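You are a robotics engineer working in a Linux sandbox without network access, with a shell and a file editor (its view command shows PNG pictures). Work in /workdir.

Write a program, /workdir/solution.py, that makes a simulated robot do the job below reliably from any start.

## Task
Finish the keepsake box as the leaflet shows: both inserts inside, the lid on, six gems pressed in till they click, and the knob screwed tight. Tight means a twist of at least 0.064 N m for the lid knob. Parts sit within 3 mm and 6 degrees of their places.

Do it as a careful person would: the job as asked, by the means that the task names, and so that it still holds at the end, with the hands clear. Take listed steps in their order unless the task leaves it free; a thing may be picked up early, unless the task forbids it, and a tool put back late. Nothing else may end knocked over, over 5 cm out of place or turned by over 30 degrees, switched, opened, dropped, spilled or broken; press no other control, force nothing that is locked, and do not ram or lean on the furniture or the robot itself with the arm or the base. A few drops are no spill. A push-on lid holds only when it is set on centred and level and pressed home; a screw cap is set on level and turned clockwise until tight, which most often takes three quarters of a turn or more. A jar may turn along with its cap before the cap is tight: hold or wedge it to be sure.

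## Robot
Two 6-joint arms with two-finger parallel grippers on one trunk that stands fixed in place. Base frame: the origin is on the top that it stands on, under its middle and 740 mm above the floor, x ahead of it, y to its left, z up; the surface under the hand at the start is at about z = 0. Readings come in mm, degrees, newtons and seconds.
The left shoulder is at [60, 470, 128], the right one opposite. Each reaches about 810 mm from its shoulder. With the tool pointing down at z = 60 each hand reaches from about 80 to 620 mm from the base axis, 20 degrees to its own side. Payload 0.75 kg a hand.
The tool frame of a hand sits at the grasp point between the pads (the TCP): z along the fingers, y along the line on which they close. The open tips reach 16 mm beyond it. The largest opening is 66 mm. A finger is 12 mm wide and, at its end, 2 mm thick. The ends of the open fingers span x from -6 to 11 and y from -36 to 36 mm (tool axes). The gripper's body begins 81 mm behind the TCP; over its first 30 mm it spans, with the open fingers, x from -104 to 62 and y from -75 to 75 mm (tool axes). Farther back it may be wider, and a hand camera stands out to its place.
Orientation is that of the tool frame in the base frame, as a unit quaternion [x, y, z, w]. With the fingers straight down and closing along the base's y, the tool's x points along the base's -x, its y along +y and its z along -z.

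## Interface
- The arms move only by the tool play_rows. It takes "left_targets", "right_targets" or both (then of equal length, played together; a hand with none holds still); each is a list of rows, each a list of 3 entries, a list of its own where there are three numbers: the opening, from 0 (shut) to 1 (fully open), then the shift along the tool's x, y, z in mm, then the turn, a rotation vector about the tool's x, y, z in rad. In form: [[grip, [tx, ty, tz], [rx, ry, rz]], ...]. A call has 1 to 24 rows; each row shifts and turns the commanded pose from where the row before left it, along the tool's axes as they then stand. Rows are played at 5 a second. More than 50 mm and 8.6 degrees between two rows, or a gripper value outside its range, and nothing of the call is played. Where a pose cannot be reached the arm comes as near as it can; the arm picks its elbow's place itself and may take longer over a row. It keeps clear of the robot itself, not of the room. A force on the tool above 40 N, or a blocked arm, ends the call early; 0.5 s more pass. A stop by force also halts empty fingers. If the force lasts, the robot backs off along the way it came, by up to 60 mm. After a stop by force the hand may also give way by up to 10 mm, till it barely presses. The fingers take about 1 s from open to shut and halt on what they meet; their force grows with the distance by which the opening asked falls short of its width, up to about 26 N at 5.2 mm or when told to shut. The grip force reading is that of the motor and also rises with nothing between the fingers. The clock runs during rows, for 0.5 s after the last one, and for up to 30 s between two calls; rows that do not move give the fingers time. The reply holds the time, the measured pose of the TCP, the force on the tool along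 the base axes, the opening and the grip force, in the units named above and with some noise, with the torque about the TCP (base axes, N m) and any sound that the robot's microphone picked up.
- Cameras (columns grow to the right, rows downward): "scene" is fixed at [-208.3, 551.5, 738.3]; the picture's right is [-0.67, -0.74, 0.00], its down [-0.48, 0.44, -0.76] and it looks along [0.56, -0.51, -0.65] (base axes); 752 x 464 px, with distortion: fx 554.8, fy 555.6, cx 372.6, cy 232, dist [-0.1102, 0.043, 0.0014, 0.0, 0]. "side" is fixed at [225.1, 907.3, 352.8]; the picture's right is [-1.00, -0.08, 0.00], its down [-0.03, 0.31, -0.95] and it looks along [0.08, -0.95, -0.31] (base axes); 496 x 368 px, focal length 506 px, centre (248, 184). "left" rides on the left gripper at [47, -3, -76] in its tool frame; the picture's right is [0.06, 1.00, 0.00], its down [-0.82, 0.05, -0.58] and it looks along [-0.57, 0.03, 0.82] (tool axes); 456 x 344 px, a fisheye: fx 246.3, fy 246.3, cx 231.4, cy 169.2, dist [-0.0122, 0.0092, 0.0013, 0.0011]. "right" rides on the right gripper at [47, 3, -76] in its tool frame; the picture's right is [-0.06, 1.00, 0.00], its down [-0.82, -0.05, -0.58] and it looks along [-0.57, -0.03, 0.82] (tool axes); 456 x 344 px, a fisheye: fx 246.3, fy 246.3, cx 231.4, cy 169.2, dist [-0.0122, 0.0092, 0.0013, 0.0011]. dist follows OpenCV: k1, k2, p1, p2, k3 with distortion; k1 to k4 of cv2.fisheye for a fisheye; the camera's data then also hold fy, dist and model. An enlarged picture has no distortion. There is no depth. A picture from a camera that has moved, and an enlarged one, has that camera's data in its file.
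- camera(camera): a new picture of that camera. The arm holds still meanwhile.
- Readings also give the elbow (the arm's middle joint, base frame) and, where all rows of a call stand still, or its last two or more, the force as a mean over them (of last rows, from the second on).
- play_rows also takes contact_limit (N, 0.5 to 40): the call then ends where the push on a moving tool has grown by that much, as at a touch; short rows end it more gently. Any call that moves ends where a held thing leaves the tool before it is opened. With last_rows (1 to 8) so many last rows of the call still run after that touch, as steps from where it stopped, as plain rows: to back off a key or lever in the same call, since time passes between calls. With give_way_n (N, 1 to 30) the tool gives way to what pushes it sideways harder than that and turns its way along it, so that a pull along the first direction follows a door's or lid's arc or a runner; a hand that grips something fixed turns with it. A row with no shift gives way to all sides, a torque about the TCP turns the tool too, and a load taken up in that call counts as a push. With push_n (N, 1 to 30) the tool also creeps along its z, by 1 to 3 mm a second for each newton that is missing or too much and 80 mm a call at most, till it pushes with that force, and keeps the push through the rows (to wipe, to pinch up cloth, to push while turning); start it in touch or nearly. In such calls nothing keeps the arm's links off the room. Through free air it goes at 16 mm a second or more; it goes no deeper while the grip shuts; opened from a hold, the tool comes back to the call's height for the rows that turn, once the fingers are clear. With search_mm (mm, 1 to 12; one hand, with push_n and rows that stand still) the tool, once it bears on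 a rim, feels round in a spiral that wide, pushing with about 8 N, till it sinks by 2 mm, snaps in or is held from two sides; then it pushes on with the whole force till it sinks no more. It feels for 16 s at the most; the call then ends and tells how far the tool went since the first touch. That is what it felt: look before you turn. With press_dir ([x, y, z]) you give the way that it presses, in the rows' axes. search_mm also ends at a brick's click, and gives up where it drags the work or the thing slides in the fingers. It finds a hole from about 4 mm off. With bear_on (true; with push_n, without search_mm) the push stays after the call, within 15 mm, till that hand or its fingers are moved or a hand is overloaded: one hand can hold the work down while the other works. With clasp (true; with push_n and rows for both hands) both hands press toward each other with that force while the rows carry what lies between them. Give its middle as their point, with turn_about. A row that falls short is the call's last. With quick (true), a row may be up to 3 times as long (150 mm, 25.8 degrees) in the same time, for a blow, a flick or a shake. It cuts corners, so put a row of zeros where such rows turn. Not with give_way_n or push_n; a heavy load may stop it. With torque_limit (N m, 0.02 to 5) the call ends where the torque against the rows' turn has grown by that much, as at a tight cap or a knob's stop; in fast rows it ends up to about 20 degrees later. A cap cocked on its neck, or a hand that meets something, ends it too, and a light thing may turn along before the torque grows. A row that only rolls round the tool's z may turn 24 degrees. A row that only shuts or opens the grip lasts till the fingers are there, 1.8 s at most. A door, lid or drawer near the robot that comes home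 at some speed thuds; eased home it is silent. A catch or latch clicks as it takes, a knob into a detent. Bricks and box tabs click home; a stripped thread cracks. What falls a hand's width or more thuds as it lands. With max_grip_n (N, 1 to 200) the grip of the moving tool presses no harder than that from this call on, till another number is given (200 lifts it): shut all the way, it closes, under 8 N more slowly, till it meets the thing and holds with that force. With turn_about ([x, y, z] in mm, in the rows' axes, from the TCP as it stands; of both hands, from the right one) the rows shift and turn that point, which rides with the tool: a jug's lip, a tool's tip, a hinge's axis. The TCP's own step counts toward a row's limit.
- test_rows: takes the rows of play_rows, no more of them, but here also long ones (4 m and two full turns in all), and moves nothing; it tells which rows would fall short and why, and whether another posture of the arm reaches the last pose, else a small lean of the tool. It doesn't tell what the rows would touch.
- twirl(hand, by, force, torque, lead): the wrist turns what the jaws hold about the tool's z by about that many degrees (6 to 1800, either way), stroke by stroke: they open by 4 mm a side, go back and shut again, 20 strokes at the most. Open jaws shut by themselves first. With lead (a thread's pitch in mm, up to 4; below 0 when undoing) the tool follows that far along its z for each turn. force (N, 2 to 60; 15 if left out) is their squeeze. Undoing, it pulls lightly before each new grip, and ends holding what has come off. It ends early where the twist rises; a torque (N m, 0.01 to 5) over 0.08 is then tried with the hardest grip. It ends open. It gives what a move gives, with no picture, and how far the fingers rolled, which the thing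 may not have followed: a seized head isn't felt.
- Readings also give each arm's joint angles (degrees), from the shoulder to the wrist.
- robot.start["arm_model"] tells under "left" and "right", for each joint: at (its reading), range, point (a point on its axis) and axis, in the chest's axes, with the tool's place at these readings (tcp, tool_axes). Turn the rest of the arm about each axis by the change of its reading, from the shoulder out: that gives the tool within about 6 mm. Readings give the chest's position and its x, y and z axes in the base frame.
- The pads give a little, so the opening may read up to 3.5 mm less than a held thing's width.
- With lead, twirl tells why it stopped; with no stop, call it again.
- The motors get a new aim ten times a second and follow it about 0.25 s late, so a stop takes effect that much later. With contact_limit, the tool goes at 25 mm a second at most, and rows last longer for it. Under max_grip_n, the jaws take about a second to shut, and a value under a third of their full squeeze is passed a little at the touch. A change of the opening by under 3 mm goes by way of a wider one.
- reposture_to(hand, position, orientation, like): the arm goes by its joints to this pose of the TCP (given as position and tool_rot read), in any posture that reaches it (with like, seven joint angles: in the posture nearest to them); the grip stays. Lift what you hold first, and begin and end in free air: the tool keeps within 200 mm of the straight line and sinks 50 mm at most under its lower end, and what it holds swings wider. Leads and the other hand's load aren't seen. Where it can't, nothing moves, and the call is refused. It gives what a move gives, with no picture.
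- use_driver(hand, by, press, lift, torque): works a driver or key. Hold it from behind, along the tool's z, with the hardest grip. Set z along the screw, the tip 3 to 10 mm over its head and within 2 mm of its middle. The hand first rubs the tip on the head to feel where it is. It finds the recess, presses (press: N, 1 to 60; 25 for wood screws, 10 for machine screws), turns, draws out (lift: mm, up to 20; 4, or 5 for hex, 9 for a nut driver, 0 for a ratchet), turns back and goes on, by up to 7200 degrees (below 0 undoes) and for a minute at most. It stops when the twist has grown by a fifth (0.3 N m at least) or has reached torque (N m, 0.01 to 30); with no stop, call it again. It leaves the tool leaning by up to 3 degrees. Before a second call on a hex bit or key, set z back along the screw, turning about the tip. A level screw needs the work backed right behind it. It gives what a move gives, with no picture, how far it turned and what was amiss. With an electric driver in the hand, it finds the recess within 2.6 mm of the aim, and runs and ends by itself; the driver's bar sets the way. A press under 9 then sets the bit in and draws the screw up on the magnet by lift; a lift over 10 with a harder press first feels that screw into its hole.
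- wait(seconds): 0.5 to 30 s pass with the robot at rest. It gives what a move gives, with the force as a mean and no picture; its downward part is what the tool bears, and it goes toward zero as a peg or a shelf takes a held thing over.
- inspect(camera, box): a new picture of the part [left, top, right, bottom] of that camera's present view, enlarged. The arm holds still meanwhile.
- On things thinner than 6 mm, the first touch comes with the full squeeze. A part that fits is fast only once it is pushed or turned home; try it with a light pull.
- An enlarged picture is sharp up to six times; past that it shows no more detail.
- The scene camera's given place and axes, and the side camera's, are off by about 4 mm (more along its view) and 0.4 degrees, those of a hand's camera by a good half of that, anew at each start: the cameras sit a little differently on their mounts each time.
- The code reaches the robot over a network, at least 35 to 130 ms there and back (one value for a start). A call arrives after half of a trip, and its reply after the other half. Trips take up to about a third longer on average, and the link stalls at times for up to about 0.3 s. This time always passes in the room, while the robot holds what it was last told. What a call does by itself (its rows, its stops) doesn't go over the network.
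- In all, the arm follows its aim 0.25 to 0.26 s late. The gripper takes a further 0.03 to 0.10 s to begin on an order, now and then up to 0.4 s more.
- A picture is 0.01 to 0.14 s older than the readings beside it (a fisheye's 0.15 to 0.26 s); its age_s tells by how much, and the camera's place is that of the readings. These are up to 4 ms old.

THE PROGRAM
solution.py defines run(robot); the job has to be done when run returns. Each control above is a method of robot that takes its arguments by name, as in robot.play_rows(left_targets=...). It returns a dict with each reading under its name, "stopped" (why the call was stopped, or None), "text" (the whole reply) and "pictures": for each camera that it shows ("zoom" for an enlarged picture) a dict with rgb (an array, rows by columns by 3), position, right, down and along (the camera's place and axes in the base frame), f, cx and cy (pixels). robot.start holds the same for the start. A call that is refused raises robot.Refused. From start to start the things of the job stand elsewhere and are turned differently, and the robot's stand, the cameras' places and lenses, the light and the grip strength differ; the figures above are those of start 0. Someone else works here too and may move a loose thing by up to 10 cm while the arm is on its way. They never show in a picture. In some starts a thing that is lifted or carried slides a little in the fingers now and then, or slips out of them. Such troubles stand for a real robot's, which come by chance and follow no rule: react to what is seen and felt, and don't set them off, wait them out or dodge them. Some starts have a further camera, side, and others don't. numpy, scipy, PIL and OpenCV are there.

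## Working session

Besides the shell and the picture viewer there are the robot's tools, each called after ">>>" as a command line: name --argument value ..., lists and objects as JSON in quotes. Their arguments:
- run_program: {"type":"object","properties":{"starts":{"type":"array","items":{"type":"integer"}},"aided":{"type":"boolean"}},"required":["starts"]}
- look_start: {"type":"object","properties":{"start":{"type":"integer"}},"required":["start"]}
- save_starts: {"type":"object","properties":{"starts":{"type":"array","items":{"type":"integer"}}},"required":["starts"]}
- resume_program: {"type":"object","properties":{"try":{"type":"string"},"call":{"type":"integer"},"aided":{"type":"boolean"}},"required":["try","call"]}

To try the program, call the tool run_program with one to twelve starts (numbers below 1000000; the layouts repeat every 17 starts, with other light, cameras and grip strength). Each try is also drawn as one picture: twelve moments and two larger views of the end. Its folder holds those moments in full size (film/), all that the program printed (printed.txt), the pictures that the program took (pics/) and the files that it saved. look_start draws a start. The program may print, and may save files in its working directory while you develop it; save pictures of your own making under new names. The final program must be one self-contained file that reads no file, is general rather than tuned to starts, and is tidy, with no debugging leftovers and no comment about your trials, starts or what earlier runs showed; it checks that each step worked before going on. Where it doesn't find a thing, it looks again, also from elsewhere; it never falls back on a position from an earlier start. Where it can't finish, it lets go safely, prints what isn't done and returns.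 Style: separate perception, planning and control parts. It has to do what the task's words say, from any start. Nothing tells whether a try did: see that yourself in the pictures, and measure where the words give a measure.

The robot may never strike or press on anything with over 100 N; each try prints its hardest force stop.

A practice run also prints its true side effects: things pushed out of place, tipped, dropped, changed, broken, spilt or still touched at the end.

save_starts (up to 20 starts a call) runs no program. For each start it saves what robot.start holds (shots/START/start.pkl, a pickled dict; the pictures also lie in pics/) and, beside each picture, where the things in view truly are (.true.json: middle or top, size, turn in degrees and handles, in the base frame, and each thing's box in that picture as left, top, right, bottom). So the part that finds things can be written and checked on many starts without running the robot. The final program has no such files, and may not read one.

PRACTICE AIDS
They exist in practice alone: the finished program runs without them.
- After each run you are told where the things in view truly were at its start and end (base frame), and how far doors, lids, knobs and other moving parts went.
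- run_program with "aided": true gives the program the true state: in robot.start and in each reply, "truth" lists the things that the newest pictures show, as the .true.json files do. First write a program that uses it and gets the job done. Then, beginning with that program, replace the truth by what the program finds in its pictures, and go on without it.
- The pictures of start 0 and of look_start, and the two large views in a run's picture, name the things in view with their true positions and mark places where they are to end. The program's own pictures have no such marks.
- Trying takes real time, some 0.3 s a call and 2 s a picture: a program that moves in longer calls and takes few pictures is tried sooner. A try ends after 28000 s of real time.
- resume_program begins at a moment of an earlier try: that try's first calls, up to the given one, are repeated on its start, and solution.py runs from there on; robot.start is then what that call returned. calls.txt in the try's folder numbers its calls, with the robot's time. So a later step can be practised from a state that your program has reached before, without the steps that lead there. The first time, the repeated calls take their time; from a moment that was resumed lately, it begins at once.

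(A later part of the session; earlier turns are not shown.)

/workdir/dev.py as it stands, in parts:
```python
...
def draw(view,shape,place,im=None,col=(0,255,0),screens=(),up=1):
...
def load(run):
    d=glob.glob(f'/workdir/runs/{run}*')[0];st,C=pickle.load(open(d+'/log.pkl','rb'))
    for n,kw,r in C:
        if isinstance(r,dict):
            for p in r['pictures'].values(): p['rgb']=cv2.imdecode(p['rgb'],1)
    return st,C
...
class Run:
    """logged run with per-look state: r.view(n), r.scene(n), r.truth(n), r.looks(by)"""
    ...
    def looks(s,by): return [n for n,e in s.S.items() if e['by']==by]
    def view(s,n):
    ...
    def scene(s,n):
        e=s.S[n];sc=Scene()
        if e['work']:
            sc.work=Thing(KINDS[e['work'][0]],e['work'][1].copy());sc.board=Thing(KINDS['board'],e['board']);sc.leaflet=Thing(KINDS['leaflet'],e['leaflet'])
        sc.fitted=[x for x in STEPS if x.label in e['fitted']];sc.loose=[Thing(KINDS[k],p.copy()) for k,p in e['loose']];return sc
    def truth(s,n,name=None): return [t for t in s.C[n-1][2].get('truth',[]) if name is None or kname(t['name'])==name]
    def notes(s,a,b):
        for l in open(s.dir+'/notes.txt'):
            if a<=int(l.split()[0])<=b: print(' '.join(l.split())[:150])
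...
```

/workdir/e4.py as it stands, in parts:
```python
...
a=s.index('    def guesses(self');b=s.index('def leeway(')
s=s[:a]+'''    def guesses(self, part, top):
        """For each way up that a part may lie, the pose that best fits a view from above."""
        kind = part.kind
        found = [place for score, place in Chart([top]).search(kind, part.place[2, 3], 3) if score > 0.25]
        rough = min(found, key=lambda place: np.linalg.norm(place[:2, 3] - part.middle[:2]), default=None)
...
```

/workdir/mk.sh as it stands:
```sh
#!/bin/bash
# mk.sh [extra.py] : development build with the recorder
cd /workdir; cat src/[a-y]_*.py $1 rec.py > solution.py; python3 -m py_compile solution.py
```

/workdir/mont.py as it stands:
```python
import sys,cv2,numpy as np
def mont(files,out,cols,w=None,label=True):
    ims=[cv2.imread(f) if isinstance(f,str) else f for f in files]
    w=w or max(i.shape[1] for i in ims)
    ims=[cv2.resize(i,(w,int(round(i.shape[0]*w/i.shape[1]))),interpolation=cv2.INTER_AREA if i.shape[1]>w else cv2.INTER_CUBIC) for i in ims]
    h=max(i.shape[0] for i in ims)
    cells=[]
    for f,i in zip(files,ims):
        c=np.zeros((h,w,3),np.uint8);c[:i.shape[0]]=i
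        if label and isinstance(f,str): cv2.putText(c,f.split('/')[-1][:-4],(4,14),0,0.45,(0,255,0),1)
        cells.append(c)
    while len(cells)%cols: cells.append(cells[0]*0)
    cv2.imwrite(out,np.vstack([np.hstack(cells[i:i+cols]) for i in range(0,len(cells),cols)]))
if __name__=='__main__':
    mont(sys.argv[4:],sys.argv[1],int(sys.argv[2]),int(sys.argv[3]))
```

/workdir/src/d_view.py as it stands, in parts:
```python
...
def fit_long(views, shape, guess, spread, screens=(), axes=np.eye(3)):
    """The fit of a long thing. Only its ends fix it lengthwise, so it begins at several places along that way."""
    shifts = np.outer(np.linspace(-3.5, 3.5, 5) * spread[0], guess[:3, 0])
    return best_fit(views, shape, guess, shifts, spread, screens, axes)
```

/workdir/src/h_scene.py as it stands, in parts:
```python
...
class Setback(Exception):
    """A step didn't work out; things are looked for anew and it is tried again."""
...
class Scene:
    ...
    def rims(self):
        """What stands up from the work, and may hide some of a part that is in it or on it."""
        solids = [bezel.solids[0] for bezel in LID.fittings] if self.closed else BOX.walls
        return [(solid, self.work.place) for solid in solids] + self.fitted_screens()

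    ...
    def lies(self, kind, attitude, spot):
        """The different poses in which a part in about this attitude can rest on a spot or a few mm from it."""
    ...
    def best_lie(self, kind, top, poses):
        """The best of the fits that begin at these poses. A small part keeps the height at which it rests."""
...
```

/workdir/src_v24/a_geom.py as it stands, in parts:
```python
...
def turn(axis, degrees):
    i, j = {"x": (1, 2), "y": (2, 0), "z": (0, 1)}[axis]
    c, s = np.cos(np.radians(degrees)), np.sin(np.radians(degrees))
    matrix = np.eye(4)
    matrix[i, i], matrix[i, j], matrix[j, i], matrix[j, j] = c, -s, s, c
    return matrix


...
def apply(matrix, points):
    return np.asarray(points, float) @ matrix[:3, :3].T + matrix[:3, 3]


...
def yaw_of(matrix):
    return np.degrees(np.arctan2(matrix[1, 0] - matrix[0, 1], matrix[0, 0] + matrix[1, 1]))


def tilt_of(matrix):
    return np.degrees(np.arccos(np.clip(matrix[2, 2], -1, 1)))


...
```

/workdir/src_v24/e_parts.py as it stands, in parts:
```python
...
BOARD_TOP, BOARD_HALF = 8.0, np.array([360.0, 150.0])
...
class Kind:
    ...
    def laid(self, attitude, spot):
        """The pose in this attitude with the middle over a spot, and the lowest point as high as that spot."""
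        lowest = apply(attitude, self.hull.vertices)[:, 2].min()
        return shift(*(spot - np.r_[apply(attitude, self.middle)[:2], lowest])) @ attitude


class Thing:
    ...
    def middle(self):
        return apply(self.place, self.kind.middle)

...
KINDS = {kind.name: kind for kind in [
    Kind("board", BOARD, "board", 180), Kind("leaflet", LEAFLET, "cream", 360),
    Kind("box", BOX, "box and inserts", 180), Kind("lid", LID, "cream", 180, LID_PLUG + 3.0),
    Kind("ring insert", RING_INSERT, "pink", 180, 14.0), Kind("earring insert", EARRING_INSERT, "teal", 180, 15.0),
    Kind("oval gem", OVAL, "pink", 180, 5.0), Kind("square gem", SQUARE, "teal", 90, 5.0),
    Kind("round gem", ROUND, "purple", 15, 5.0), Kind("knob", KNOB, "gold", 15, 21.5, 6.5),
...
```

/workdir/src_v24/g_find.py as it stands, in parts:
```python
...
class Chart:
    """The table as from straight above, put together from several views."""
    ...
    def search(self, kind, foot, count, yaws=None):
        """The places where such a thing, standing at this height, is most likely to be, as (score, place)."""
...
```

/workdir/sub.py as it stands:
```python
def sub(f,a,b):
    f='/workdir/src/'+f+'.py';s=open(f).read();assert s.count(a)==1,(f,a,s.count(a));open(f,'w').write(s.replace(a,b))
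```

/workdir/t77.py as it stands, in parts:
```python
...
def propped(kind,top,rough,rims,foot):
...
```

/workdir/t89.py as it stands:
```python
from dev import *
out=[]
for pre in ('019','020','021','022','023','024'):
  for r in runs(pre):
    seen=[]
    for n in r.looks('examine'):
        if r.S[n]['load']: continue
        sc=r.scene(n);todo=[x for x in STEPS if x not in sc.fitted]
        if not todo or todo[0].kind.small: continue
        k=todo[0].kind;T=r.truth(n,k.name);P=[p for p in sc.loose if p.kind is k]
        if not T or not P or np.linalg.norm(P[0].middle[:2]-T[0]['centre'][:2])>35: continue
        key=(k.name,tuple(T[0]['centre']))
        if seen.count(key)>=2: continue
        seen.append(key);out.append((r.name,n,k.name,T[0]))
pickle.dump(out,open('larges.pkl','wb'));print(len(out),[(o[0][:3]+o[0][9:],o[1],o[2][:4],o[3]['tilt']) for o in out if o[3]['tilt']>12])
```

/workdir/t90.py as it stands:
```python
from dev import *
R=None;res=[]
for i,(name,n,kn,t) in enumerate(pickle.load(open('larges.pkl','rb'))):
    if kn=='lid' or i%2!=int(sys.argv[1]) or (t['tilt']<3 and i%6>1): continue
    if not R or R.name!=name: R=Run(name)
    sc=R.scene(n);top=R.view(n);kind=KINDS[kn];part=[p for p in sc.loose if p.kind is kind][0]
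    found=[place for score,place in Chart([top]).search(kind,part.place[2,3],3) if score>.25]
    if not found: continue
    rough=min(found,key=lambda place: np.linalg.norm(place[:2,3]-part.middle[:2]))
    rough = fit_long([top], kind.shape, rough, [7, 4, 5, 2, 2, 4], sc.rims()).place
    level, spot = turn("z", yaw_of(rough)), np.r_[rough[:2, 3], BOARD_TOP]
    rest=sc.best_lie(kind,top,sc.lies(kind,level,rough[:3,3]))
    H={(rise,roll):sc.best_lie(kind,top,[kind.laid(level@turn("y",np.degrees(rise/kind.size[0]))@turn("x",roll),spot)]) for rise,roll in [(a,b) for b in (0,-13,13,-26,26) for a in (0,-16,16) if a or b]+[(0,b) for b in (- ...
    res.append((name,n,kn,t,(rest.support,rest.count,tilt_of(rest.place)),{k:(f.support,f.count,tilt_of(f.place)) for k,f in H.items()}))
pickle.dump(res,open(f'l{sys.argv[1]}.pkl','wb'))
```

>>> run_program --starts '[140,146,148,149,150,151,152,153,164,167]' --aided true

```text
start 140: the program ran to its end; ended at 523 s after 207 calls; force stops 0; side effects: none; picture: runs/025_start140/film.png
truly, at the start (base frame, mm): ring insert middle [285.0, 319.0, 20.0], turned 148.0 degrees; earring insert middle [420.0, -400.0, 11.0], turned -49.0 degrees; keepsake box lid middle [269.0, 129.0, 20.0], turned 88.0 degrees; oval gem middle [292.0, 2.0, 14.0], turned 89.0 degrees; oval gem middle [227.0, -193.0, 14.0], turned 178.0 degrees; square gem middle [446.0, -67.0, 14.0], turned 139.0 degrees; square gem middle [205.0, 27.0, 14.0], turned 59.0 degrees; round gem middle [291.0, -394.0, 6.0], turned -90.0 degrees; round gem middle [259.0, -340.0, 6.0], turned 52.0 degrees; lid knob middle [219.0, -310.0, 22.0], turned -105.0 degrees; yellow oval gem middle [320.0, -173.0, 14.0], turned -70.0 degrees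; red square gem middle [265.0, -228.0, 14.0], turned -70.0 degrees; keepsake box middle [370.0, 37.0, 28.0], turned -90.0 degrees; keepsake box project board middle [350.0, 37.0, 4.0], turned -90.0 degrees; keepsake box leaflet middle [605.0, 12.0, 133.0], turned -90.0 degrees
truly, at the end (base frame, mm): ring insert middle [285.0, 319.0, 20.0], turned 148.0 degrees; earring insert middle [420.0, -400.0, 11.0], turned -49.0 degrees; keepsake box lid middle [269.0, 129.0, 20.0], turned 88.0 degrees; oval gem middle [292.0, 2.0, 14.0], turned 89.0 degrees; oval gem middle [227.0, -193.0, 14.0], turned 178.0 degrees; square gem middle [446.0, -67.0, 14.0], turned 139.0 degrees; square gem middle [205.0, 27.0, 14.0], turned 59.0 degrees; round gem middle [291.0, -394.0, 6.0], turned -90.0 degrees; round gem middle [259.0, -340.0, 6.0], turned 52.0 degrees; lid knob middle [219.0, -310.0, 22.0], turned -105.0 degrees; red square gem middle [265.0, -228.0, 14.0], turned -70.0 degrees; pink t-shirt middle [326.0, 576.0, 32.0], its own corners (two of the hem, then the upper outer ends) [[241.0, 562.0, 2.0], [318.0, 580.0, 1.0], [374.0, 478.0, 1.0], [269.0, 650.0, 1.0]], the middle of its top edge [416.0, 549.0, 2.0], 20% lying open; yellow oval gem middle [320.0, -173.0, 14.0], turned -70.0 degrees; keepsake box middle [370.0, 37.0, 28.0], turned -90.0 degrees; keepsake box project board middle [350.0, 37.0, 4.0], turned -90.0 degrees
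Fitting the ring insert: the ring insert lies upside down.
Fitting the ring insert: the ring insert lies upside down.
Fitting the ring insert: the ring insert lies upside down.
Fitting the ring insert: the ring insert lies upside down.
Fitting the ring insert: the ring insert lies upside down.
Fitting the ring insert: the ring insert lies upside down.
Fitting the ring insert: the ring insert lies upside down.
Not done: the ring insert, the earring insert, the lid, the left oval gem, the right oval gem, the left square gem, the right square gem, the left round gem, the right round gem, the knob.

start 146: the program ran to its end; ended at 1850 s after 737 calls; force stops 0; side effects: none; picture: runs/025_start146/film.png
truly, at the start (base frame, mm): ring insert middle [182.0, 256.0, 20.0], turned 105.0 degrees; earring insert middle [402.0, 15.0, 19.0], turned -97.0 degrees; keepsake box lid middle [302.0, 386.0, 20.0], turned 88.0 degrees; oval gem middle [316.0, -269.0, 14.0], turned -3.0 degrees; oval gem middle [160.0, -168.0, 14.0], turned 2.0 degrees; square gem middle [396.0, -130.0, 14.0], turned -47.0 degrees; square gem middle [265.0, -188.0, 14.0], turned 70.0 degrees; round gem middle [294.0, -346.0, 6.0], turned 23.0 degrees; round gem middle [171.0, 99.0, 14.0], turned -83.0 degrees; lid knob middle [446.0, -271.0, 22.0], turned 152.0 degrees; keepsake box middle [320.0, 87.0, 28.0], turned -90.0 degrees; yellow oval gem middle [270.0, -123.0, 14.0], turned -70.0 degrees; keepsake box project board middle [300.0, 87.0, 4.0], turned -90.0 degrees; red square gem middle [215.0, -178.0, 14.0], turned -70.0 degrees; keepsake box leaflet middle [559.0, 72.0, 133.0], turned -91.0 degrees; pink t-shirt middle [276.0, 627.0, 32.0], its own corners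 (two of the hem, then the upper outer ends) [[190.0, 612.0, 2.0], [267.0, 631.0, 1.0], [324.0, 528.0, 1.0], [219.0, 700.0, 1.0]], the middle of its top edge [365.0, 599.0, 2.0], 20% lying open
truly, at the end (base frame, mm): ring insert middle [317.0, 145.0, 26.0], turned 90.0 degrees; earring insert middle [315.0, 43.0, 25.0], turned -91.0 degrees; keepsake box lid middle [317.0, 94.0, 54.0], turned 89.0 degrees; oval gem middle [316.0, 58.0, 64.0], turned 88.0 degrees; oval gem middle [317.0, 130.0, 64.0], turned 89.0 degrees; square gem middle [318.0, 156.0, 64.0], turned -1.0 degrees; square gem middle [315.0, 32.0, 64.0], turned -91.0 degrees; round gem middle [315.0, 7.0, 64.0], turned 62.0 degrees; round gem middle [318.0, 181.0, 64.0], turned -86.0 degrees; lid knob middle [317.0, 94.0, 71.0], turned -148.0 degrees; pink t-shirt middle [276.0, 627.0, 32.0], its own corners (two of the hem, then the upper outer ends) [[190.0, 612.0, 2.0], [267.0, 631.0, 1.0], [324.0, 528.0, 1.0], [219.0, 700.0, 1.0]], the middle of its top edge [365.0, 599.0, 2.0], 20% lying open; red square gem middle [215.0, -178.0, 14.0], turned -70.0 degrees; yellow oval gem middle [270.0, -123.0, 14.0], turned -70.0 degrees; keepsake box middle [316.0, 93.0, 28.0], turned -91.0 degrees; keepsake box project board middle [300.0, 87.0, 4.0], turned -90.0 degrees
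Fitting the ring insert: the ring insert isn't where it was.
Fitting the ring insert: the ring insert lies upside down.
Fitting the ring insert: the ring insert lies upside down.
The keepsake box is finished.

start 148: the program ran to its end; ended at 1441 s after 596 calls; force stops 0; side effects: none; picture: runs/025_start148/film.png
truly, at the start (base frame, mm): ring insert middle [167.0, 309.0, 20.0], turned 57.0 degrees; earring insert middle [230.0, -280.0, 18.0], turned -10.0 degrees; keepsake box lid middle [400.0, 263.0, 20.0], turned -87.0 degrees; oval gem middle [309.0, 249.0, 14.0], turned 93.0 degrees; oval gem middle [409.0, -84.0, 14.0], turned -84.0 degrees; square gem middle [271.0, -194.0, 14.0], turned 61.0 degrees; square gem middle [184.0, -102.0, 14.0], turned 21.0 degrees; round gem middle [316.0, -54.0, 14.0], turned 162.0 degrees; round gem middle [173.0, -201.0, 14.0], turned 38.0 degrees; lid knob middle [397.0, -133.0, 22.0], turned 111.0 degrees; yellow oval gem middle [270.0, -123.0, 14.0], turned -70.0 degrees; keepsake box middle [320.0, 87.0, 28.0], turned -90.0 degrees; keepsake box project board middle [300.0, 87.0, 4.0], turned -90.0 degrees; keepsake box leaflet middle [550.0, 87.0, 133.0], turned -90.0 degrees; red square gem middle [215.0, -178.0, 14.0], turned -70.0 degrees
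truly, at the end (base frame, mm): ring insert middle [312.0, 139.0, 26.0], turned 90.0 degrees; earring insert middle [312.0, 36.0, 25.0], turned -90.0 degrees; keepsake box lid middle [312.0, 87.0, 54.0], turned -89.0 degrees; oval gem middle [312.0, 123.0, 64.0], turned 92.0 degrees; oval gem middle [313.0, 51.0, 64.0], turned -89.0 degrees; square gem middle [313.0, 25.0, 64.0], turned -88.0 degrees; square gem middle [312.0, 149.0, 64.0], turned -90.0 degrees; round gem middle [312.0, 174.0, 64.0], turned 1.0 degrees; round gem middle [313.0, 0.0, 64.0], turned 57.0 degrees; lid knob middle [312.0, 87.0, 71.0], turned 112.0 degrees; pink t-shirt middle [276.0, 627.0, 32.0], its own corners (two of the hem, then the upper outer ends) [[190.0, 612.0, 2.0], [267.0, 631.0, 1.0], [324.0, 528.0, 1.0], [219.0, 700.0, 1.0]], the middle of its top edge [365.0, 599.0, 2.0], 20% lying open; red square gem middle [215.0, -178.0, 14.0], turned -70.0 degrees; yellow oval gem middle [270.0, -123.0, 14.0], turned -70.0 degrees; keepsake box middle [312.0, 87.0, 28.0], turned -89.0 degrees; keepsake box project board middle [300.0, 87.0, 4.0], turned -90.0 degrees
The keepsake box is finished.

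start 149: the program ran to its end; ended at 2781 s after 1139 calls; force stops 0; side effects: none; picture: runs/025_start149/film.png
truly, at the start (base frame, mm): ring insert middle [198.0, 15.0, 20.0], turned -151.0 degrees; earring insert middle [198.0, -284.0, 18.0], turned 103.0 degrees; keepsake box lid middle [214.0, 230.0, 20.0], turned 80.0 degrees; oval gem middle [417.0, 185.0, 14.0], turned -43.0 degrees; oval gem middle [421.0, -128.0, 14.0], turned 116.0 degrees; square gem middle [369.0, -170.0, 14.0], turned 6.0 degrees; square gem middle [128.0, -184.0, 6.0], turned -21.0 degrees; round gem middle [206.0, -57.0, 14.0], turned 34.0 degrees; round gem middle [444.0, -162.0, 14.0], turned -84.0 degrees; lid knob middle [307.0, -331.0, 14.0], turned 107.0 degrees; keepsake box middle [320.0, 87.0, 28.0], turned -90.0 degrees; keepsake box project board middle [300.0, 87.0, 4.0], turned -90.0 degrees; keepsake box leaflet middle [559.0, 94.0, 133.0], turned -91.0 degrees; yellow oval gem middle [270.0, -123.0, 14.0], turned -70.0 degrees; red square gem middle [215.0, -178.0, 14.0], turned -70.0 degrees
truly, at the end (base frame, mm): ring insert middle [315.0, 138.0, 26.0], turned -90.0 degrees; earring insert middle [314.0, 35.0, 25.0], turned -90.0 degrees; keepsake box lid middle [314.0, 87.0, 54.0], turned 90.0 degrees; oval gem middle [314.0, 123.0, 64.0], turned -91.0 degrees; oval gem middle [314.0, 51.0, 64.0], turned 89.0 degrees; square gem middle [314.0, 149.0, 64.0], turned 0.0 degrees; square gem middle [314.0, 25.0, 64.0], turned -90.0 degrees; round gem middle [314.0, 174.0, 64.0], turned -90.0 degrees; round gem middle [314.0, 0.0, 64.0], turned -72.0 degrees; lid knob middle [314.0, 87.0, 71.0], turned 93.0 degrees; pink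 t-shirt middle [274.0, 625.0, 27.0], its own corners (two of the hem, then the upper outer ends) [[186.0, 614.0, 2.0], [266.0, 631.0, 2.0], [325.0, 527.0, 1.0], [219.0, 700.0, 1.0]], the middle of its top edge [366.0, 598.0, 2.0], 21% lying open; red square gem middle [215.0, -178.0, 14.0], turned -70.0 degrees; yellow oval gem middle [270.0, -123.0, 14.0], turned -70.0 degrees; keepsake box middle [315.0, 87.0, 28.0], turned -90.0 degrees; keepsake box project board middle [300.0, 87.0, 4.0], turned -90.0 degrees
Fitting the lid: the lid slipped in the fingers.
Fitting the lid: the lid slipped out of the fingers.
Fitting the lid: the lid slipped out of the fingers.
Fitting the left oval gem: the oval gem isn't in its seat.
Fitting the left oval gem: the oval gem isn't in its seat.
Fitting the left oval gem: no hand can take the oval gem where it lies.
Fitting the right oval gem: no loose oval gem is in sight.
Fitting the right oval gem: the fingers missed the oval gem.
Fitting the right oval gem: what was taken for the oval gem is something else.
Fitting the right oval gem: the oval gem isn't where it was.
Fitting the right oval gem: what was taken for the oval gem is something else.
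Fitting the right square gem: the square gem slipped out of the fingers.
The keepsake box is finished.

start 150: the program ran to its end; ended at 1675 s after 681 calls; force stops 0; side effects: none; picture: runs/025_start150/film.png
truly, at the start (base frame, mm): ring insert middle [246.0, 221.0, 20.0], turned -60.0 degrees; earring insert middle [286.0, 49.0, 19.0], turned 73.0 degrees; keepsake box lid middle [332.0, 353.0, 20.0], turned 176.0 degrees; oval gem middle [455.0, -72.0, 14.0], turned 64.0 degrees; oval gem middle [301.0, -261.0, 14.0], turned -79.0 degrees; square gem middle [189.0, -337.0, 6.0], turned -107.0 degrees; square gem middle [458.0, -116.0, 14.0], turned -133.0 degrees; round gem middle [174.0, -22.0, 6.0], turned 103.0 degrees; round gem middle [416.0, -382.0, 6.0], turned 117.0 degrees; lid knob middle [224.0, -217.0, 22.0], turned -86.0 degrees; keepsake box middle [370.0, 37.0, 28.0], turned -90.0 degrees; yellow oval gem middle [320.0, -173.0, 14.0], turned -70.0 degrees; keepsake box project board middle [350.0, 37.0, 4.0], turned -90.0 degrees; red square gem middle [265.0, -228.0, 14.0], turned -70.0 degrees; keepsake box leaflet middle [600.0, 37.0, 133.0], turned -90.0 degrees
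truly, at the end (base frame, mm): ring insert middle [368.0, 93.0, 26.0], turned -90.0 degrees; earring insert middle [368.0, -10.0, 25.0], turned 90.0 degrees; keepsake box lid middle [368.0, 42.0, 54.0], turned 90.0 degrees; oval gem middle [368.0, 78.0, 64.0], turned 90.0 degrees; oval gem middle [368.0, 6.0, 64.0], turned 93.0 degrees; square gem middle [368.0, -20.0, 64.0], turned 90.0 degrees; square gem middle [368.0, 104.0, 64.0], turned -179.0 degrees; round gem middle [368.0, 129.0, 64.0], turned 151.0 degrees; round gem middle [369.0, -45.0, 64.0], turned 178.0 degrees; lid knob middle [368.0, 42.0, 71.0], turned -116.0 degrees; red square gem middle [265.0, -228.0, 14.0], turned -70.0 degrees; pink t-shirt middle [326.0, 576.0, 32.0], its own corners (two of the hem, then the upper outer ends) [[241.0, 562.0, 2.0], [318.0, 580.0, 1.0], [374.0, 478.0, 1.0], [269.0, 650.0, 1.0]], the middle of its top edge [416.0, 549.0, 2.0], 20% lying open; yellow oval gem middle [320.0, -173.0, 14.0], turned -70.0 degrees; keepsake box middle [368.0, 42.0, 28.0], turned -90.0 degrees; keepsake box project board middle [350.0, 37.0, 4.0], turned -90.0 degrees
The keepsake box is finished.

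start 151: the program ran to its end; ended at 1553 s after 623 calls; force stops 0; side effects: none; picture: runs/025_start151/film.png
truly, at the start (base frame, mm): ring insert middle [265.0, 349.0, 20.0], turned 88.0 degrees; earring insert middle [299.0, -256.0, 19.0], turned 25.0 degrees; keepsake box lid middle [386.0, 327.0, 20.0], turned -94.0 degrees; oval gem middle [180.0, -32.0, 14.0], turned 140.0 degrees; oval gem middle [158.0, -314.0, 6.0], turned 40.0 degrees; square gem middle [422.0, 58.0, 14.0], turned 83.0 degrees; square gem middle [232.0, 121.0, 14.0], turned -74.0 degrees; round gem middle [372.0, 164.0, 14.0], turned -167.0 degrees; round gem middle [223.0, -5.0, 14.0], turned -137.0 degrees; lid knob middle [423.0, 23.0, 22.0], turned -5.0 degrees; keepsake box middle [320.0, 87.0, 28.0], turned -90.0 degrees; yellow oval gem middle [270.0, -123.0, 14.0], turned -70.0 degrees; keepsake box project board middle [300.0, 87.0, 4.0], turned -90.0 degrees; red square gem middle [215.0, -178.0, 14.0], turned -70.0 degrees; keepsake box leaflet middle [561.0, 39.0, 133.0], turned -89.0 degrees; pink t-shirt middle [276.0, 627.0, 32.0], its own corners (two of the hem, then the upper outer ends) [[190.0, 612.0, 2.0], [267.0, 631.0, 1.0], [324.0, 528.0, 1.0], [219.0, 700.0, 1.0]], the middle of its top edge [365.0, 599.0, 2.0], 20% lying open
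truly, at the end (base frame, mm): ring insert middle [319.0, 141.0, 26.0], turned 90.0 degrees; earring insert middle [317.0, 37.0, 25.0], turned 90.0 degrees; keepsake box lid middle [318.0, 89.0, 54.0], turned -90.0 degrees; oval gem middle [318.0, 125.0, 64.0], turned -92.0 degrees; oval gem middle [317.0, 53.0, 64.0], turned 90.0 degrees; square gem middle [317.0, 27.0, 64.0], turned 0.0 degrees; square gem middle [318.0, 151.0, 64.0], turned -93.0 degrees; round gem middle [318.0, 176.0, 64.0], turned 119.0 degrees; round gem middle [317.0, 2.0, 64.0], turned -148.0 degrees; lid knob middle [318.0, 89.0, 71.0], turned -4.0 degrees; pink t-shirt middle [276.0, 627.0, 32.0], its own corners (two of the hem, then the upper outer ends) [[190.0, 612.0, 2.0], [267.0, 631.0, 1.0], [324.0, 528.0, 1.0], [219.0, 700.0, 1.0]], the middle of its top edge [365.0, 599.0, 2.0], 20% lying open; red square gem middle [215.0, -178.0, 14.0], turned -70.0 degrees; yellow oval gem middle [270.0, -123.0, 14.0], turned -70.0 degrees; keepsake box middle [318.0, 89.0, 28.0], turned -90.0 degrees; keepsake box project board middle [300.0, 87.0, 4.0], turned -90.0 degrees
Fitting the right oval gem: the oval gem isn't in its seat.
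Fitting the right square gem: the fingers missed the square gem.
The keepsake box is finished.

start 152: the program ran to its end; ended at 1701 s after 711 calls; force stops 0; side effects: none; picture: runs/025_start152/film.png
truly, at the start (base frame, mm): ring insert middle [167.0, 255.0, 20.0], turned -97.0 degrees; earring insert middle [356.0, -94.0, 19.0], turned -173.0 degrees; keepsake box lid middle [233.0, 397.0, 20.0], turned -153.0 degrees; oval gem middle [265.0, 97.0, 14.0], turned 17.0 degrees; oval gem middle [457.0, -202.0, 11.0], turned -123.0 degrees; square gem middle [428.0, 1.0, 14.0], turned 113.0 degrees; square gem middle [162.0, -16.0, 14.0], turned -39.0 degrees; round gem middle [392.0, -335.0, 6.0], turned -48.0 degrees; round gem middle [367.0, -291.0, 6.0], turned 180.0 degrees; lid knob middle [488.0, -153.0, 14.0], turned 173.0 degrees; keepsake box middle [320.0, 87.0, 28.0], turned -90.0 degrees; keepsake box leaflet middle [552.0, 109.0, 133.0], turned -90.0 degrees; keepsake box project board middle [300.0, 87.0, 4.0], turned -90.0 degrees; yellow oval gem middle [270.0, -123.0, 14.0], turned -70.0 degrees; red square gem middle [215.0, -178.0, 14.0], turned -70.0 degrees
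truly, at the end (base frame, mm): ring insert middle [318.0, 140.0, 26.0], turned -91.0 degrees; earring insert middle [317.0, 38.0, 25.0], turned -90.0 degrees; keepsake box lid middle [317.0, 89.0, 54.0], turned 89.0 degrees; oval gem middle [317.0, 125.0, 64.0], turned 92.0 degrees; oval gem middle [317.0, 53.0, 64.0], turned 90.0 degrees; square gem middle [318.0, 151.0, 64.0], turned 0.0 degrees; square gem middle [316.0, 27.0, 64.0], turned -90.0 degrees; round gem middle [316.0, 2.0, 64.0], turned 11.0 degrees; round gem middle [318.0, 176.0, 64.0], turned 179.0 degrees; lid knob middle [317.0, 89.0, 71.0], turned -78.0 degrees; pink t-shirt middle [276.0, 627.0, 32.0], its own corners (two of the hem, then the upper outer ends) [[190.0, 612.0, 2.0], [267.0, 631.0, 1.0], [324.0, 528.0, 1.0], [219.0, 700.0, 1.0]], the middle of its top edge [365.0, 599.0, 2.0], 20% lying open; red square gem middle [215.0, -178.0, 14.0], turned -70.0 degrees; yellow oval gem middle [270.0, -123.0, 14.0], turned -70.0 degrees; keepsake box middle [317.0, 89.0, 28.0], turned -90.0 degrees; keepsake box project board middle [300.0, 87.0, 4.0], turned -90.0 degrees; keepsake box leaflet middle [553.0, 117.0, 133.0], turned -89.0 degrees
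Fitting the right oval gem: the fingers missed the oval gem.
The keepsake box is finished.

start 153: the program ran to its end; ended at 1465 s after 610 calls; force stops 0; side effects: none; picture: runs/025_start153/film.png
truly, at the start (base frame, mm): ring insert middle [264.0, 269.0, 20.0], turned -128.0 degrees; earring insert middle [213.0, -136.0, 19.0], turned 92.0 degrees; keepsake box lid middle [393.0, 331.0, 20.0], turned 109.0 degrees; oval gem middle [527.0, -203.0, 6.0], turned -135.0 degrees; oval gem middle [295.0, -22.0, 14.0], turned 38.0 degrees; square gem middle [210.0, -290.0, 14.0], turned -93.0 degrees; square gem middle [474.0, -224.0, 14.0], turned -24.0 degrees; round gem middle [229.0, 3.0, 14.0], turned -153.0 degrees; round gem middle [330.0, -104.0, 14.0], turned -132.0 degrees; lid knob middle [334.0, -392.0, 14.0], turned -29.0 degrees; keepsake box middle [370.0, 37.0, 28.0], turned -90.0 degrees; keepsake box project board middle [350.0, 37.0, 4.0], turned -90.0 degrees; yellow oval gem middle [320.0, -173.0, 14.0], turned -70.0 degrees; red square gem middle [265.0, -228.0, 14.0], turned -70.0 degrees; keepsake box leaflet middle [600.0, 37.0, 133.0], turned -90.0 degrees
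truly, at the end (base frame, mm): ring insert middle [368.0, 88.0, 26.0], turned -91.0 degrees; earring insert middle [369.0, -16.0, 25.0], turned 90.0 degrees; keepsake box lid middle [368.0, 36.0, 54.0], turned 89.0 degrees; oval gem middle [368.0, 0.0, 64.0], turned 89.0 degrees; oval gem middle [369.0, 72.0, 64.0], turned 90.0 degrees; square gem middle [367.0, -26.0, 64.0], turned -91.0 degrees; square gem middle [369.0, 98.0, 64.0], turned -1.0 degrees; round gem middle [369.0, 123.0, 64.0], turned -152.0 degrees; round gem middle [367.0, -51.0, 64.0], turned -118.0 degrees; lid knob middle [368.0, 36.0, 71.0], turned 54.0 degrees; red square gem middle [265.0, -228.0, 14.0], turned -70.0 degrees; pink t-shirt middle [326.0, 577.0, 32.0], its own corners (two of the hem, then the upper outer ends) [[240.0, 562.0, 2.0], [318.0, 581.0, 1.0], [374.0, 478.0, 1.0], [269.0, 650.0, 1.0]], the middle of its top edge [415.0, 549.0, 2.0], 20% lying open; yellow oval gem middle [320.0, -173.0, 14.0], turned -70.0 degrees; keepsake box middle [368.0, 36.0, 28.0], turned -90.0 degrees; keepsake box project board middle [350.0, 37.0, 4.0], turned -90.0 degrees
The keepsake box is finished.

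start 164: the program ran to its end; ended at 1569 s after 638 calls; force stops 0; side effects: none; picture: runs/025_start164/film.png
truly, at the start (base frame, mm): ring insert middle [278.0, 195.0, 20.0], turned -28.0 degrees; earring insert middle [289.0, -393.0, 19.0], turned 171.0 degrees; keepsake box lid middle [475.0, 248.0, 20.0], turned 177.0 degrees; oval gem middle [526.0, -394.0, 6.0], turned 155.0 degrees; oval gem middle [411.0, -211.0, 14.0], turned -35.0 degrees; square gem middle [219.0, -218.0, 14.0], turned -106.0 degrees; square gem middle [449.0, -45.0, 14.0], turned 26.0 degrees; round gem middle [332.0, -490.0, 6.0], turned -28.0 degrees; round gem middle [455.0, -208.0, 14.0], turned -33.0 degrees; lid knob middle [172.0, -231.0, 14.0], turned -162.0 degrees; keepsake box middle [370.0, -63.0, 28.0], turned -90.0 degrees; keepsake box project board middle [350.0, -63.0, 4.0], turned -90.0 degrees; yellow oval gem middle [320.0, -273.0, 14.0], turned -70.0 degrees; red square gem middle [265.0, -328.0, 14.0], turned -70.0 degrees; keepsake box leaflet middle [608.0, -48.0, 133.0], turned -89.0 degrees; pink t-shirt middle [326.0, 477.0, 32.0], its own corners (two of the hem, then the upper outer ends) [[240.0, 462.0, 2.0], [318.0, 481.0, 1.0], [374.0, 378.0, 1.0], [269.0, 550.0, 1.0]], the middle of its top edge [415.0, 449.0, 2.0], 20% lying open
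truly, at the end (base frame, mm): ring insert middle [367.0, -5.0, 26.0], turned -90.0 degrees; earring insert middle [367.0, -108.0, 25.0], turned -90.0 degrees; keepsake box lid middle [366.0, -55.0, 54.0], turned 90.0 degrees; oval gem middle [366.0, -91.0, 64.0], turned -90.0 degrees; oval gem middle [366.0, -19.0, 64.0], turned 91.0 degrees; square gem middle [366.0, -117.0, 64.0], turned -89.0 degrees; square gem middle [366.0, 7.0, 64.0], turned -180.0 degrees; round gem middle [366.0, -142.0, 64.0], turned 48.0 degrees; round gem middle [366.0, 32.0, 64.0], turned -39.0 degrees; lid knob middle [366.0, -55.0, 71.0], turned -162.0 degrees; pink t-shirt middle [326.0, 477.0, 32.0], its own corners (two of the hem, then the upper outer ends) [[240.0, 462.0, 2.0], [318.0, 481.0, 1.0], [374.0, 378.0, 1.0], [269.0, 550.0, 1.0]], the middle of its top edge [415.0, 449.0, 2.0], 20% lying open; red square gem middle [265.0, -328.0, 14.0], turned -70.0 degrees; yellow oval gem middle [320.0, -273.0, 14.0], turned -70.0 degrees; keepsake box project board middle [350.0, -63.0, 4.0], turned -90.0 degrees; keepsake box middle [366.0, -56.0, 28.0], turned -90.0 degrees
Fitting the left round gem: the gem doesn't click.
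The keepsake box is finished.

start 167: the program ran to its end; ended at 1677 s after 690 calls; force stops 0; side effects: none; picture: runs/025_start167/film.png
truly, at the start (base frame, mm): ring insert middle [246.0, 221.0, 20.0], turned -60.0 degrees; earring insert middle [286.0, 49.0, 19.0], turned 73.0 degrees; keepsake box lid middle [332.0, 353.0, 20.0], turned 176.0 degrees; oval gem middle [455.0, -72.0, 14.0], turned 64.0 degrees; oval gem middle [301.0, -261.0, 14.0], turned -79.0 degrees; square gem middle [189.0, -337.0, 6.0], turned -107.0 degrees; square gem middle [458.0, -116.0, 14.0], turned -133.0 degrees; round gem middle [174.0, -22.0, 6.0], turned 103.0 degrees; round gem middle [416.0, -382.0, 6.0], turned 117.0 degrees; lid knob middle [224.0, -217.0, 22.0], turned -86.0 degrees; yellow oval gem middle [320.0, -173.0, 14.0], turned -70.0 degrees; red square gem middle [265.0, -228.0, 14.0], turned -70.0 degrees; keepsake box middle [370.0, 37.0, 28.0], turned -90.0 degrees; keepsake box project board middle [350.0, 37.0, 4.0], turned -90.0 degrees; keepsake box leaflet middle [600.0, 37.0, 133.0], turned -90.0 degrees
truly, at the end (base frame, mm): ring insert middle [368.0, 93.0, 26.0], turned -90.0 degrees; earring insert middle [368.0, -10.0, 25.0], turned 90.0 degrees; keepsake box lid middle [367.0, 42.0, 54.0], turned 90.0 degrees; oval gem middle [368.0, 78.0, 64.0], turned -89.0 degrees; oval gem middle [367.0, 6.0, 64.0], turned -90.0 degrees; square gem middle [367.0, -20.0, 64.0], turned 89.0 degrees; square gem middle [368.0, 104.0, 64.0], turned -180.0 degrees; round gem middle [368.0, 129.0, 64.0], turned 155.0 degrees; round gem middle [367.0, -45.0, 64.0], turned 177.0 degrees; lid knob middle [367.0, 42.0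, 71.0], turned -111.0 degrees; red square gem middle [265.0, -228.0, 14.0], turned -70.0 degrees; pink t-shirt middle [326.0, 576.0, 32.0], its own corners (two of the hem, then the upper outer ends) [[241.0, 562.0, 2.0], [318.0, 580.0, 1.0], [374.0, 478.0, 1.0], [269.0, 650.0, 1.0]], the middle of its top edge [416.0, 549.0, 2.0], 20% lying open; yellow oval gem middle [320.0, -173.0, 14.0], turned -70.0 degrees; keepsake box middle [368.0, 42.0, 28.0], turned -90.0 degrees; keepsake box project board middle [350.0, 37.0, 4.0], turned -90.0 degrees
The keepsake box is finished.
```

```bash
cd /workdir; export OMP_NUM_THREADS=1; cat > t93.py <<'E'
from dev import *
ims=[]
for name in ('025_start140','025_start146'):
  R=Run(name)
  for n in R.looks('examine')[:3 if name[-1]=='6' else 1][-1:]:
    sc=R.scene(n);top=R.view(n);kind=KINDS['ring insert'];part=[p for p in sc.loose if p.kind is kind][0]
    found=[place for score,place in Chart([top]).search(kind,part.place[2,3],3) if score>.25]
    rough0=min(found,key=lambda place: np.linalg.norm(place[:2,3]-part.middle[:2]))
    f=fit_long([top], kind.shape, rough0, [7, 4, 5, 2, 2, 4], sc.rims());rough=f.place
    print(n,rough0[:3,3].round(),rough[:3,3].round(),f.support,R.truth(n,'ring insert')[0]['centre'])
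    level, spot = turn("z", yaw_of(rough)), np.r_[rough[:2, 3], BOARD_TOP]
    rest=sc.best_lie(kind,top,sc.lies(kind,level,rough[:3,3]));up=sc.best_lie(kind,top,[kind.laid(level@turn('x',180),spot)])
    for f in rest,up:
        print(f.support,f.count,apply(f.place,kind.middle).round(1),tilt_of(f.place));ims.append(draw(top,kind.shape,f.place,up=2))
mont(ims,'v/a.png',2,640)
E
rm -f v/a.png; python3 t93.py
```

```text
27 [290. 322.   4.] [287. 322.  10.] 0.7092630398513874 [285.0, 319.0, 20.0]
0.6790236209713172 187 [287.4 321.9  21.3] 0.13632717609432446
0.7771415506593534 198 [287.4 322.3  16.3] 179.7059487522069
91 [216. 326.   4.] [214. 328.  10.] 0.6661865309253737 [218.0, 326.0, 20.0]
0.6418725287158433 187 [214.3 327.6  21.3] 0.24677193836942038
0.7414175102213877 199 [214.6 327.8  15.9] 179.87929450864323
```

View /workdir/v/a.png

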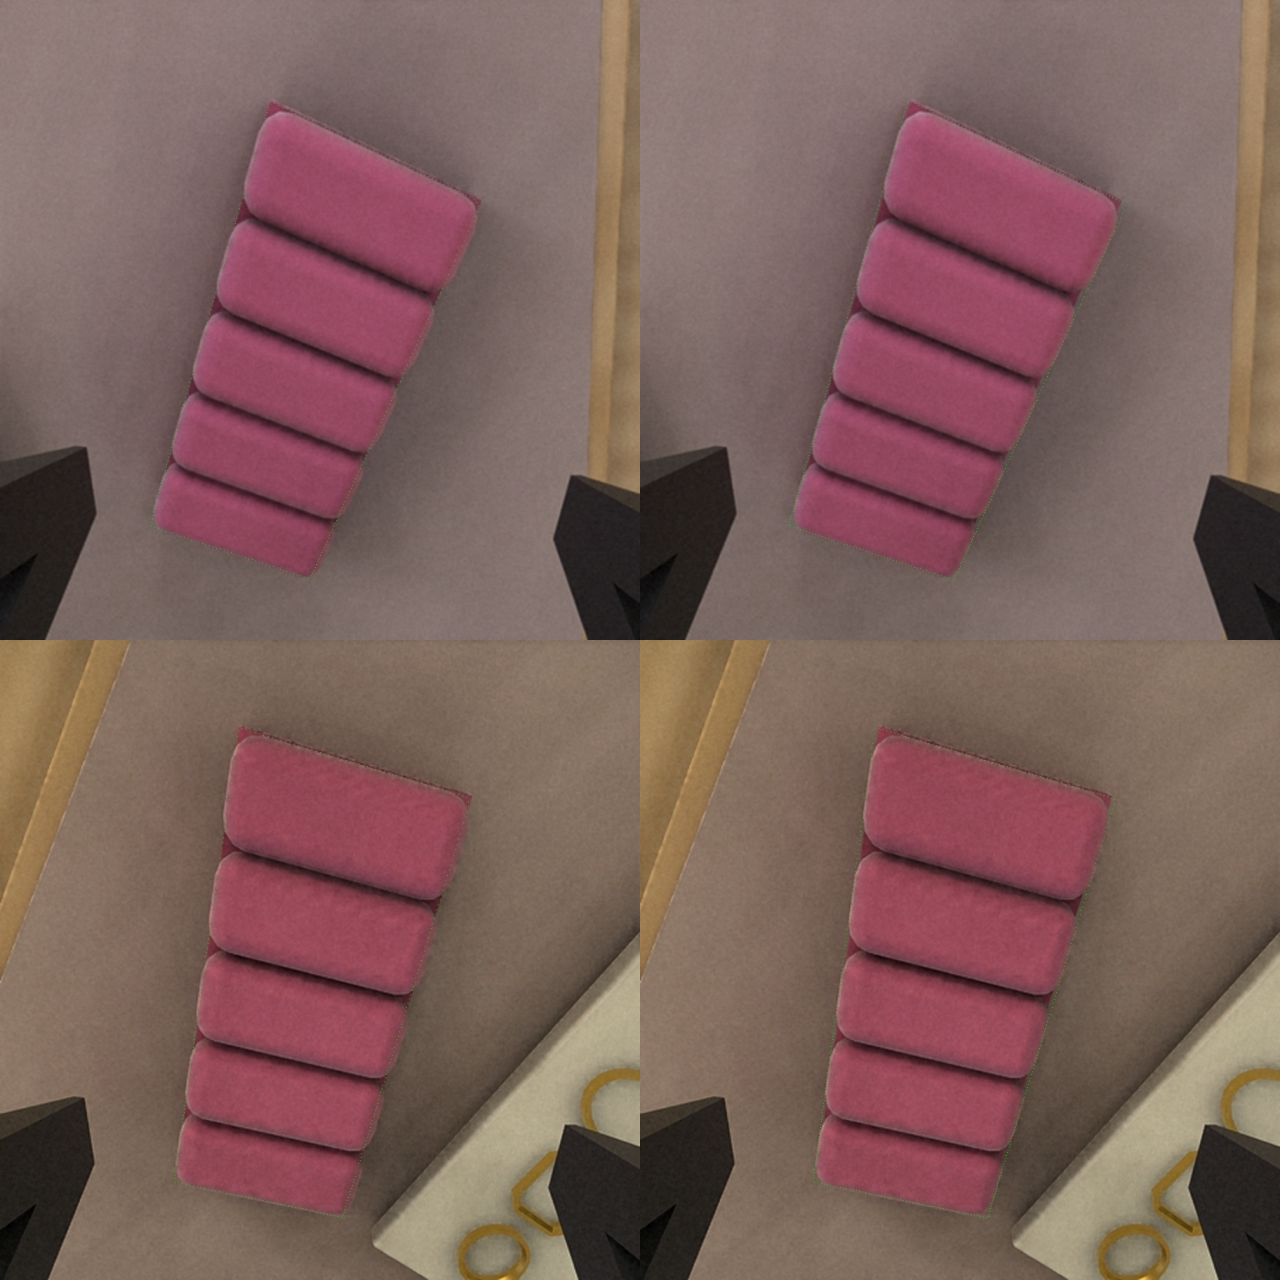

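```bash
cd /workdir && export OMP_NUM_THREADS=1; python3 - <<'E'
from sub import sub
sub('h_scene','(-45, 45, -90, 90, 180)','(-45, 45, -90, 90)')
sub('h_scene','''        fit = propped if propped.evidence > resting.evidence + 0.12 * resting.count else resting
        if tilt_of(fit.place) > 135:
            raise Setback(f"the {kind.name} lies upside down")
        return fit
''','''        return propped if propped.evidence > resting.evidence + 0.12 * resting.count else resting
''')
sub('p_job','''is something else")''','''is something else, or lies upside down")''')
E
./mk.sh; sed -i "s/'024')/'024','025')/" t89.py; python3 t89.py >/dev/null; sed -i "s/if kn=='lid' or i%2!=int(sys.argv\[1\]) or (t\['tilt'\]<3 and i%6>1)/if i%2!=int(sys.argv[1]) or t['tilt']>40/; s/,90,180)\]/,90)]/" t90.py; (python3 t90.py 0 & python3 t90.py 1; wait); cat > t91.py <<'E'
import pickle,numpy as np
res=pickle.load(open('l0.pkl','rb'))+pickle.load(open('l1.pkl','rb'));ev=lambda v:(v[0]-.35)*v[1]
for kind in ('lid','ring insert','earring insert'):
    ok,bad=[],[]
    for name,n,kn,t,rest,H in res:
        if kn!=kind: continue
        b=max(H.values(),key=ev);m=(ev(b)-ev(rest))/rest[1]
        (ok if abs(rest[2]-t['tilt'])<4 else bad).append((round(float(m),2),t['tilt'],round(b[2])))
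    print(kind,len(ok),sorted(ok)[-6:],'\n   propped',sorted(bad))
E
python3 t91.py
```

```text
lid 79 [(0.01, 0, 3), (0.01, 0, 3), (0.02, 0, 1), (0.02, 0, 2), (0.02, 0, 3), (0.02, 0, 3)] 
   propped [(-0.15, 8, 23), (-0.09, 8, 11)]
ring insert 73 [(0.07, 0, 13), (0.08, 0, 1), (0.1, 0, 1), (0.11, 0, 1), (0.11, 0, 4), (0.18, 0, 2)] 
   propped [(-0.07, 0, 17)]
earring insert 72 [(0.01, 0, 1), (0.01, 0, 8), (0.01, 0, 9), (0.02, 0, 1), (0.02, 0, 8), (0.13, 16, 15)] 
   propped [(-0.0, 15, 13), (0.23, 16, 15), (0.26, 23, 24)]
```

```bash
cd /workdir && export OMP_NUM_THREADS=1; python3 - <<'E'
from dev import *
r=Run('025_start149')
for l in open(r.dir+'/notes.txt'):
    n=int(l.split()[0])
    if 100<n<330 and any(w in l for w in('examine','SETB','PLAN','gripped','hold','REPLY','lowered','set down','DRAG')): 
        T=[t for m in range(n,n+1) for t in r.truth(m,'lid')];print(' '.join(l.split())[:120],[(t['centre'],t['tilt']) for t in T])
E
```

```text
101 examine lid left [0.93] [0.46] [([214.0, 230.0, 20.0], 0)]
101 PLAN the lid left 180 0 True 11.85 [316.19 80.37 41.89] 0.04 [([214.0, 230.0, 20.0], 0)]
110 lowered [ 0.21 -0.47 0.46 -0.24 -0.02 0.13] [([214.0, 230.0, 20.0], 0)]
111 gripped 57.20 58.00 [([214.0, 230.0, 20.0], 0)]
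113 hold [ 0.23 0.2 0.31 0.11 -0.22 0.13] 57.20 [([211.0, 234.0, 54.0], 1)]
114 REPLY left None stopped in row 10 (left hand): the held thing left the tool; the commanded pose is now the measured  [([236.0, 194.0, 20.0], 0)]
114 SETBACK the lid the lid slipped in the fingers [([236.0, 194.0, 20.0], 0)]
115 SETBACK the lid the lid slipped out of the fingers [([236.0, 194.0, 20.0], 0)]
146 examine lid left [0.92] [0.55] [([236.0, 194.0, 20.0], 0)]
146 PLAN the lid left 180 0 True 14.68 [315.58 81.09 42. ] 0.00 [([236.0, 194.0, 20.0], 0)]
155 lowered [ 0.6 0.42 -0.25 0.16 0.03 0.02] [([236.0, 194.0, 20.0], 0)]
156 gripped 57.20 58.00 [([236.0, 194.0, 20.0], 0)]
157 REPLY left None stopped in row 8 (left hand): the held thing left the tool; the commanded pose is now the measured o [([233.0, 199.0, 20.0], 0)]
157 SETBACK the lid the lid slipped out of the fingers [([233.0, 199.0, 20.0], 0)]
186 examine lid left [0.93] [0.51] [([233.0, 199.0, 20.0], 0)]
186 PLAN the lid left 180 0 True 13.75 [314.91 81.2 42. ] 0.00 [([233.0, 199.0, 20.0], 0)]
194 lowered [ 0.57 0.21 0.38 -0.16 0.05 -0.04] [([233.0, 199.0, 20.0], 0)]
195 gripped 57.20 58.00 [([233.0, 199.0, 20.0], 0)]
197 hold [-0.67 0.25 -0.01 -0.12 -0.4 -0.07] 57.20 [([230.0, 203.0, 54.0], 1)]
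200 hold [-0.64 0.27 -0.03 -0.29 -0.39 -0.06] 57.20 [([316.0, 85.0, 71.0], 2)]
215 examine oval gem left [0.71 0.67 0.38] [ 0.29 179.64 84.62] [([315.0, 86.0, 54.0], 0)]
219 PLAN the left oval gem left 0 0 True 3.59 [314.33 118.55 58.16] 0.21 [([315.0, 86.0, 54.0], 0)]
228 lowered [ 0.55 -1.36 -1.06 -0.13 0.09 0.23] [([315.0, 86.0, 54.0], 0)]
229 gripped 14.40 16.00 [([315.0, 86.0, 54.0], 0)]
231 hold [-1.06 0.36 -1.05 0.13 -0.53 -0.53] 14.40 [([315.0, 86.0, 54.0], 0)]
233 hold [-1.51 0.65 -1.05 0.18 -0.09 -0.78] 14.40 [([315.0, 86.0, 54.0], 0)]
236 hold [-1.79 0.65 -1.05 0.14 0.68 -1. ] 14.40 [([315.0, 86.0, 54.0], 0)]
250 SETBACK the left oval gem the oval gem isn't in its seat [([315.0, 86.0, 54.0], 0)]
280 examine oval gem left [0.92 0.83 0.55] [ 21.31 175.16 120.11] [([315.0, 86.0, 54.0], 0)]
285 PLAN the left oval gem left 270 -141 False 35.26 [404.04 135.39 17.28] 99.00 [([315.0, 86.0, 54.0], 0)]
293 lowered [ 0.39 0.48 0.31 0.01 -0.25 -0.12] [([315.0, 86.0, 54.0], 0)]
294 gripped 25.60 27.00 [([315.0, 87.0, 54.0], 0)]
296 hold [-1.55 0.04 0.62 0.02 6.97 -0.76] 25.60 [([315.0, 87.0, 54.0], 0)]
302 set down [ 0.74 -1.5 1.3 -0.83 0.31 0.35] [([315.0, 87.0, 54.0], 0)]
307 examine oval gem left [0.28 0.26 0.98] [ 0.17 179.76 90.06] [([315.0, 87.0, 54.0], 0)]
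307 PLAN the left oval gem left 270 -51 False 15.85 [404.04 130.05 9.17] 9.00 [([315.0, 87.0, 54.0], 0)]
320 lowered [ 3.29 -0.23 2.57 -0.65 -0.01 0.54] [([315.0, 86.0, 54.0], 0)]
321 gripped 25.60 27.00 [([315.0, 86.0, 54.0], 0)]
323 hold [-2.72 0.91 2.4 0.14 0.73 -1.19] 25.60 [([315.0, 86.0, 54.0], 0)]
329 set down [ 1.97 -1.72 2.16 -0.68 0.35 0.38] [([315.0, 86.0, 54.0], 0)]
```

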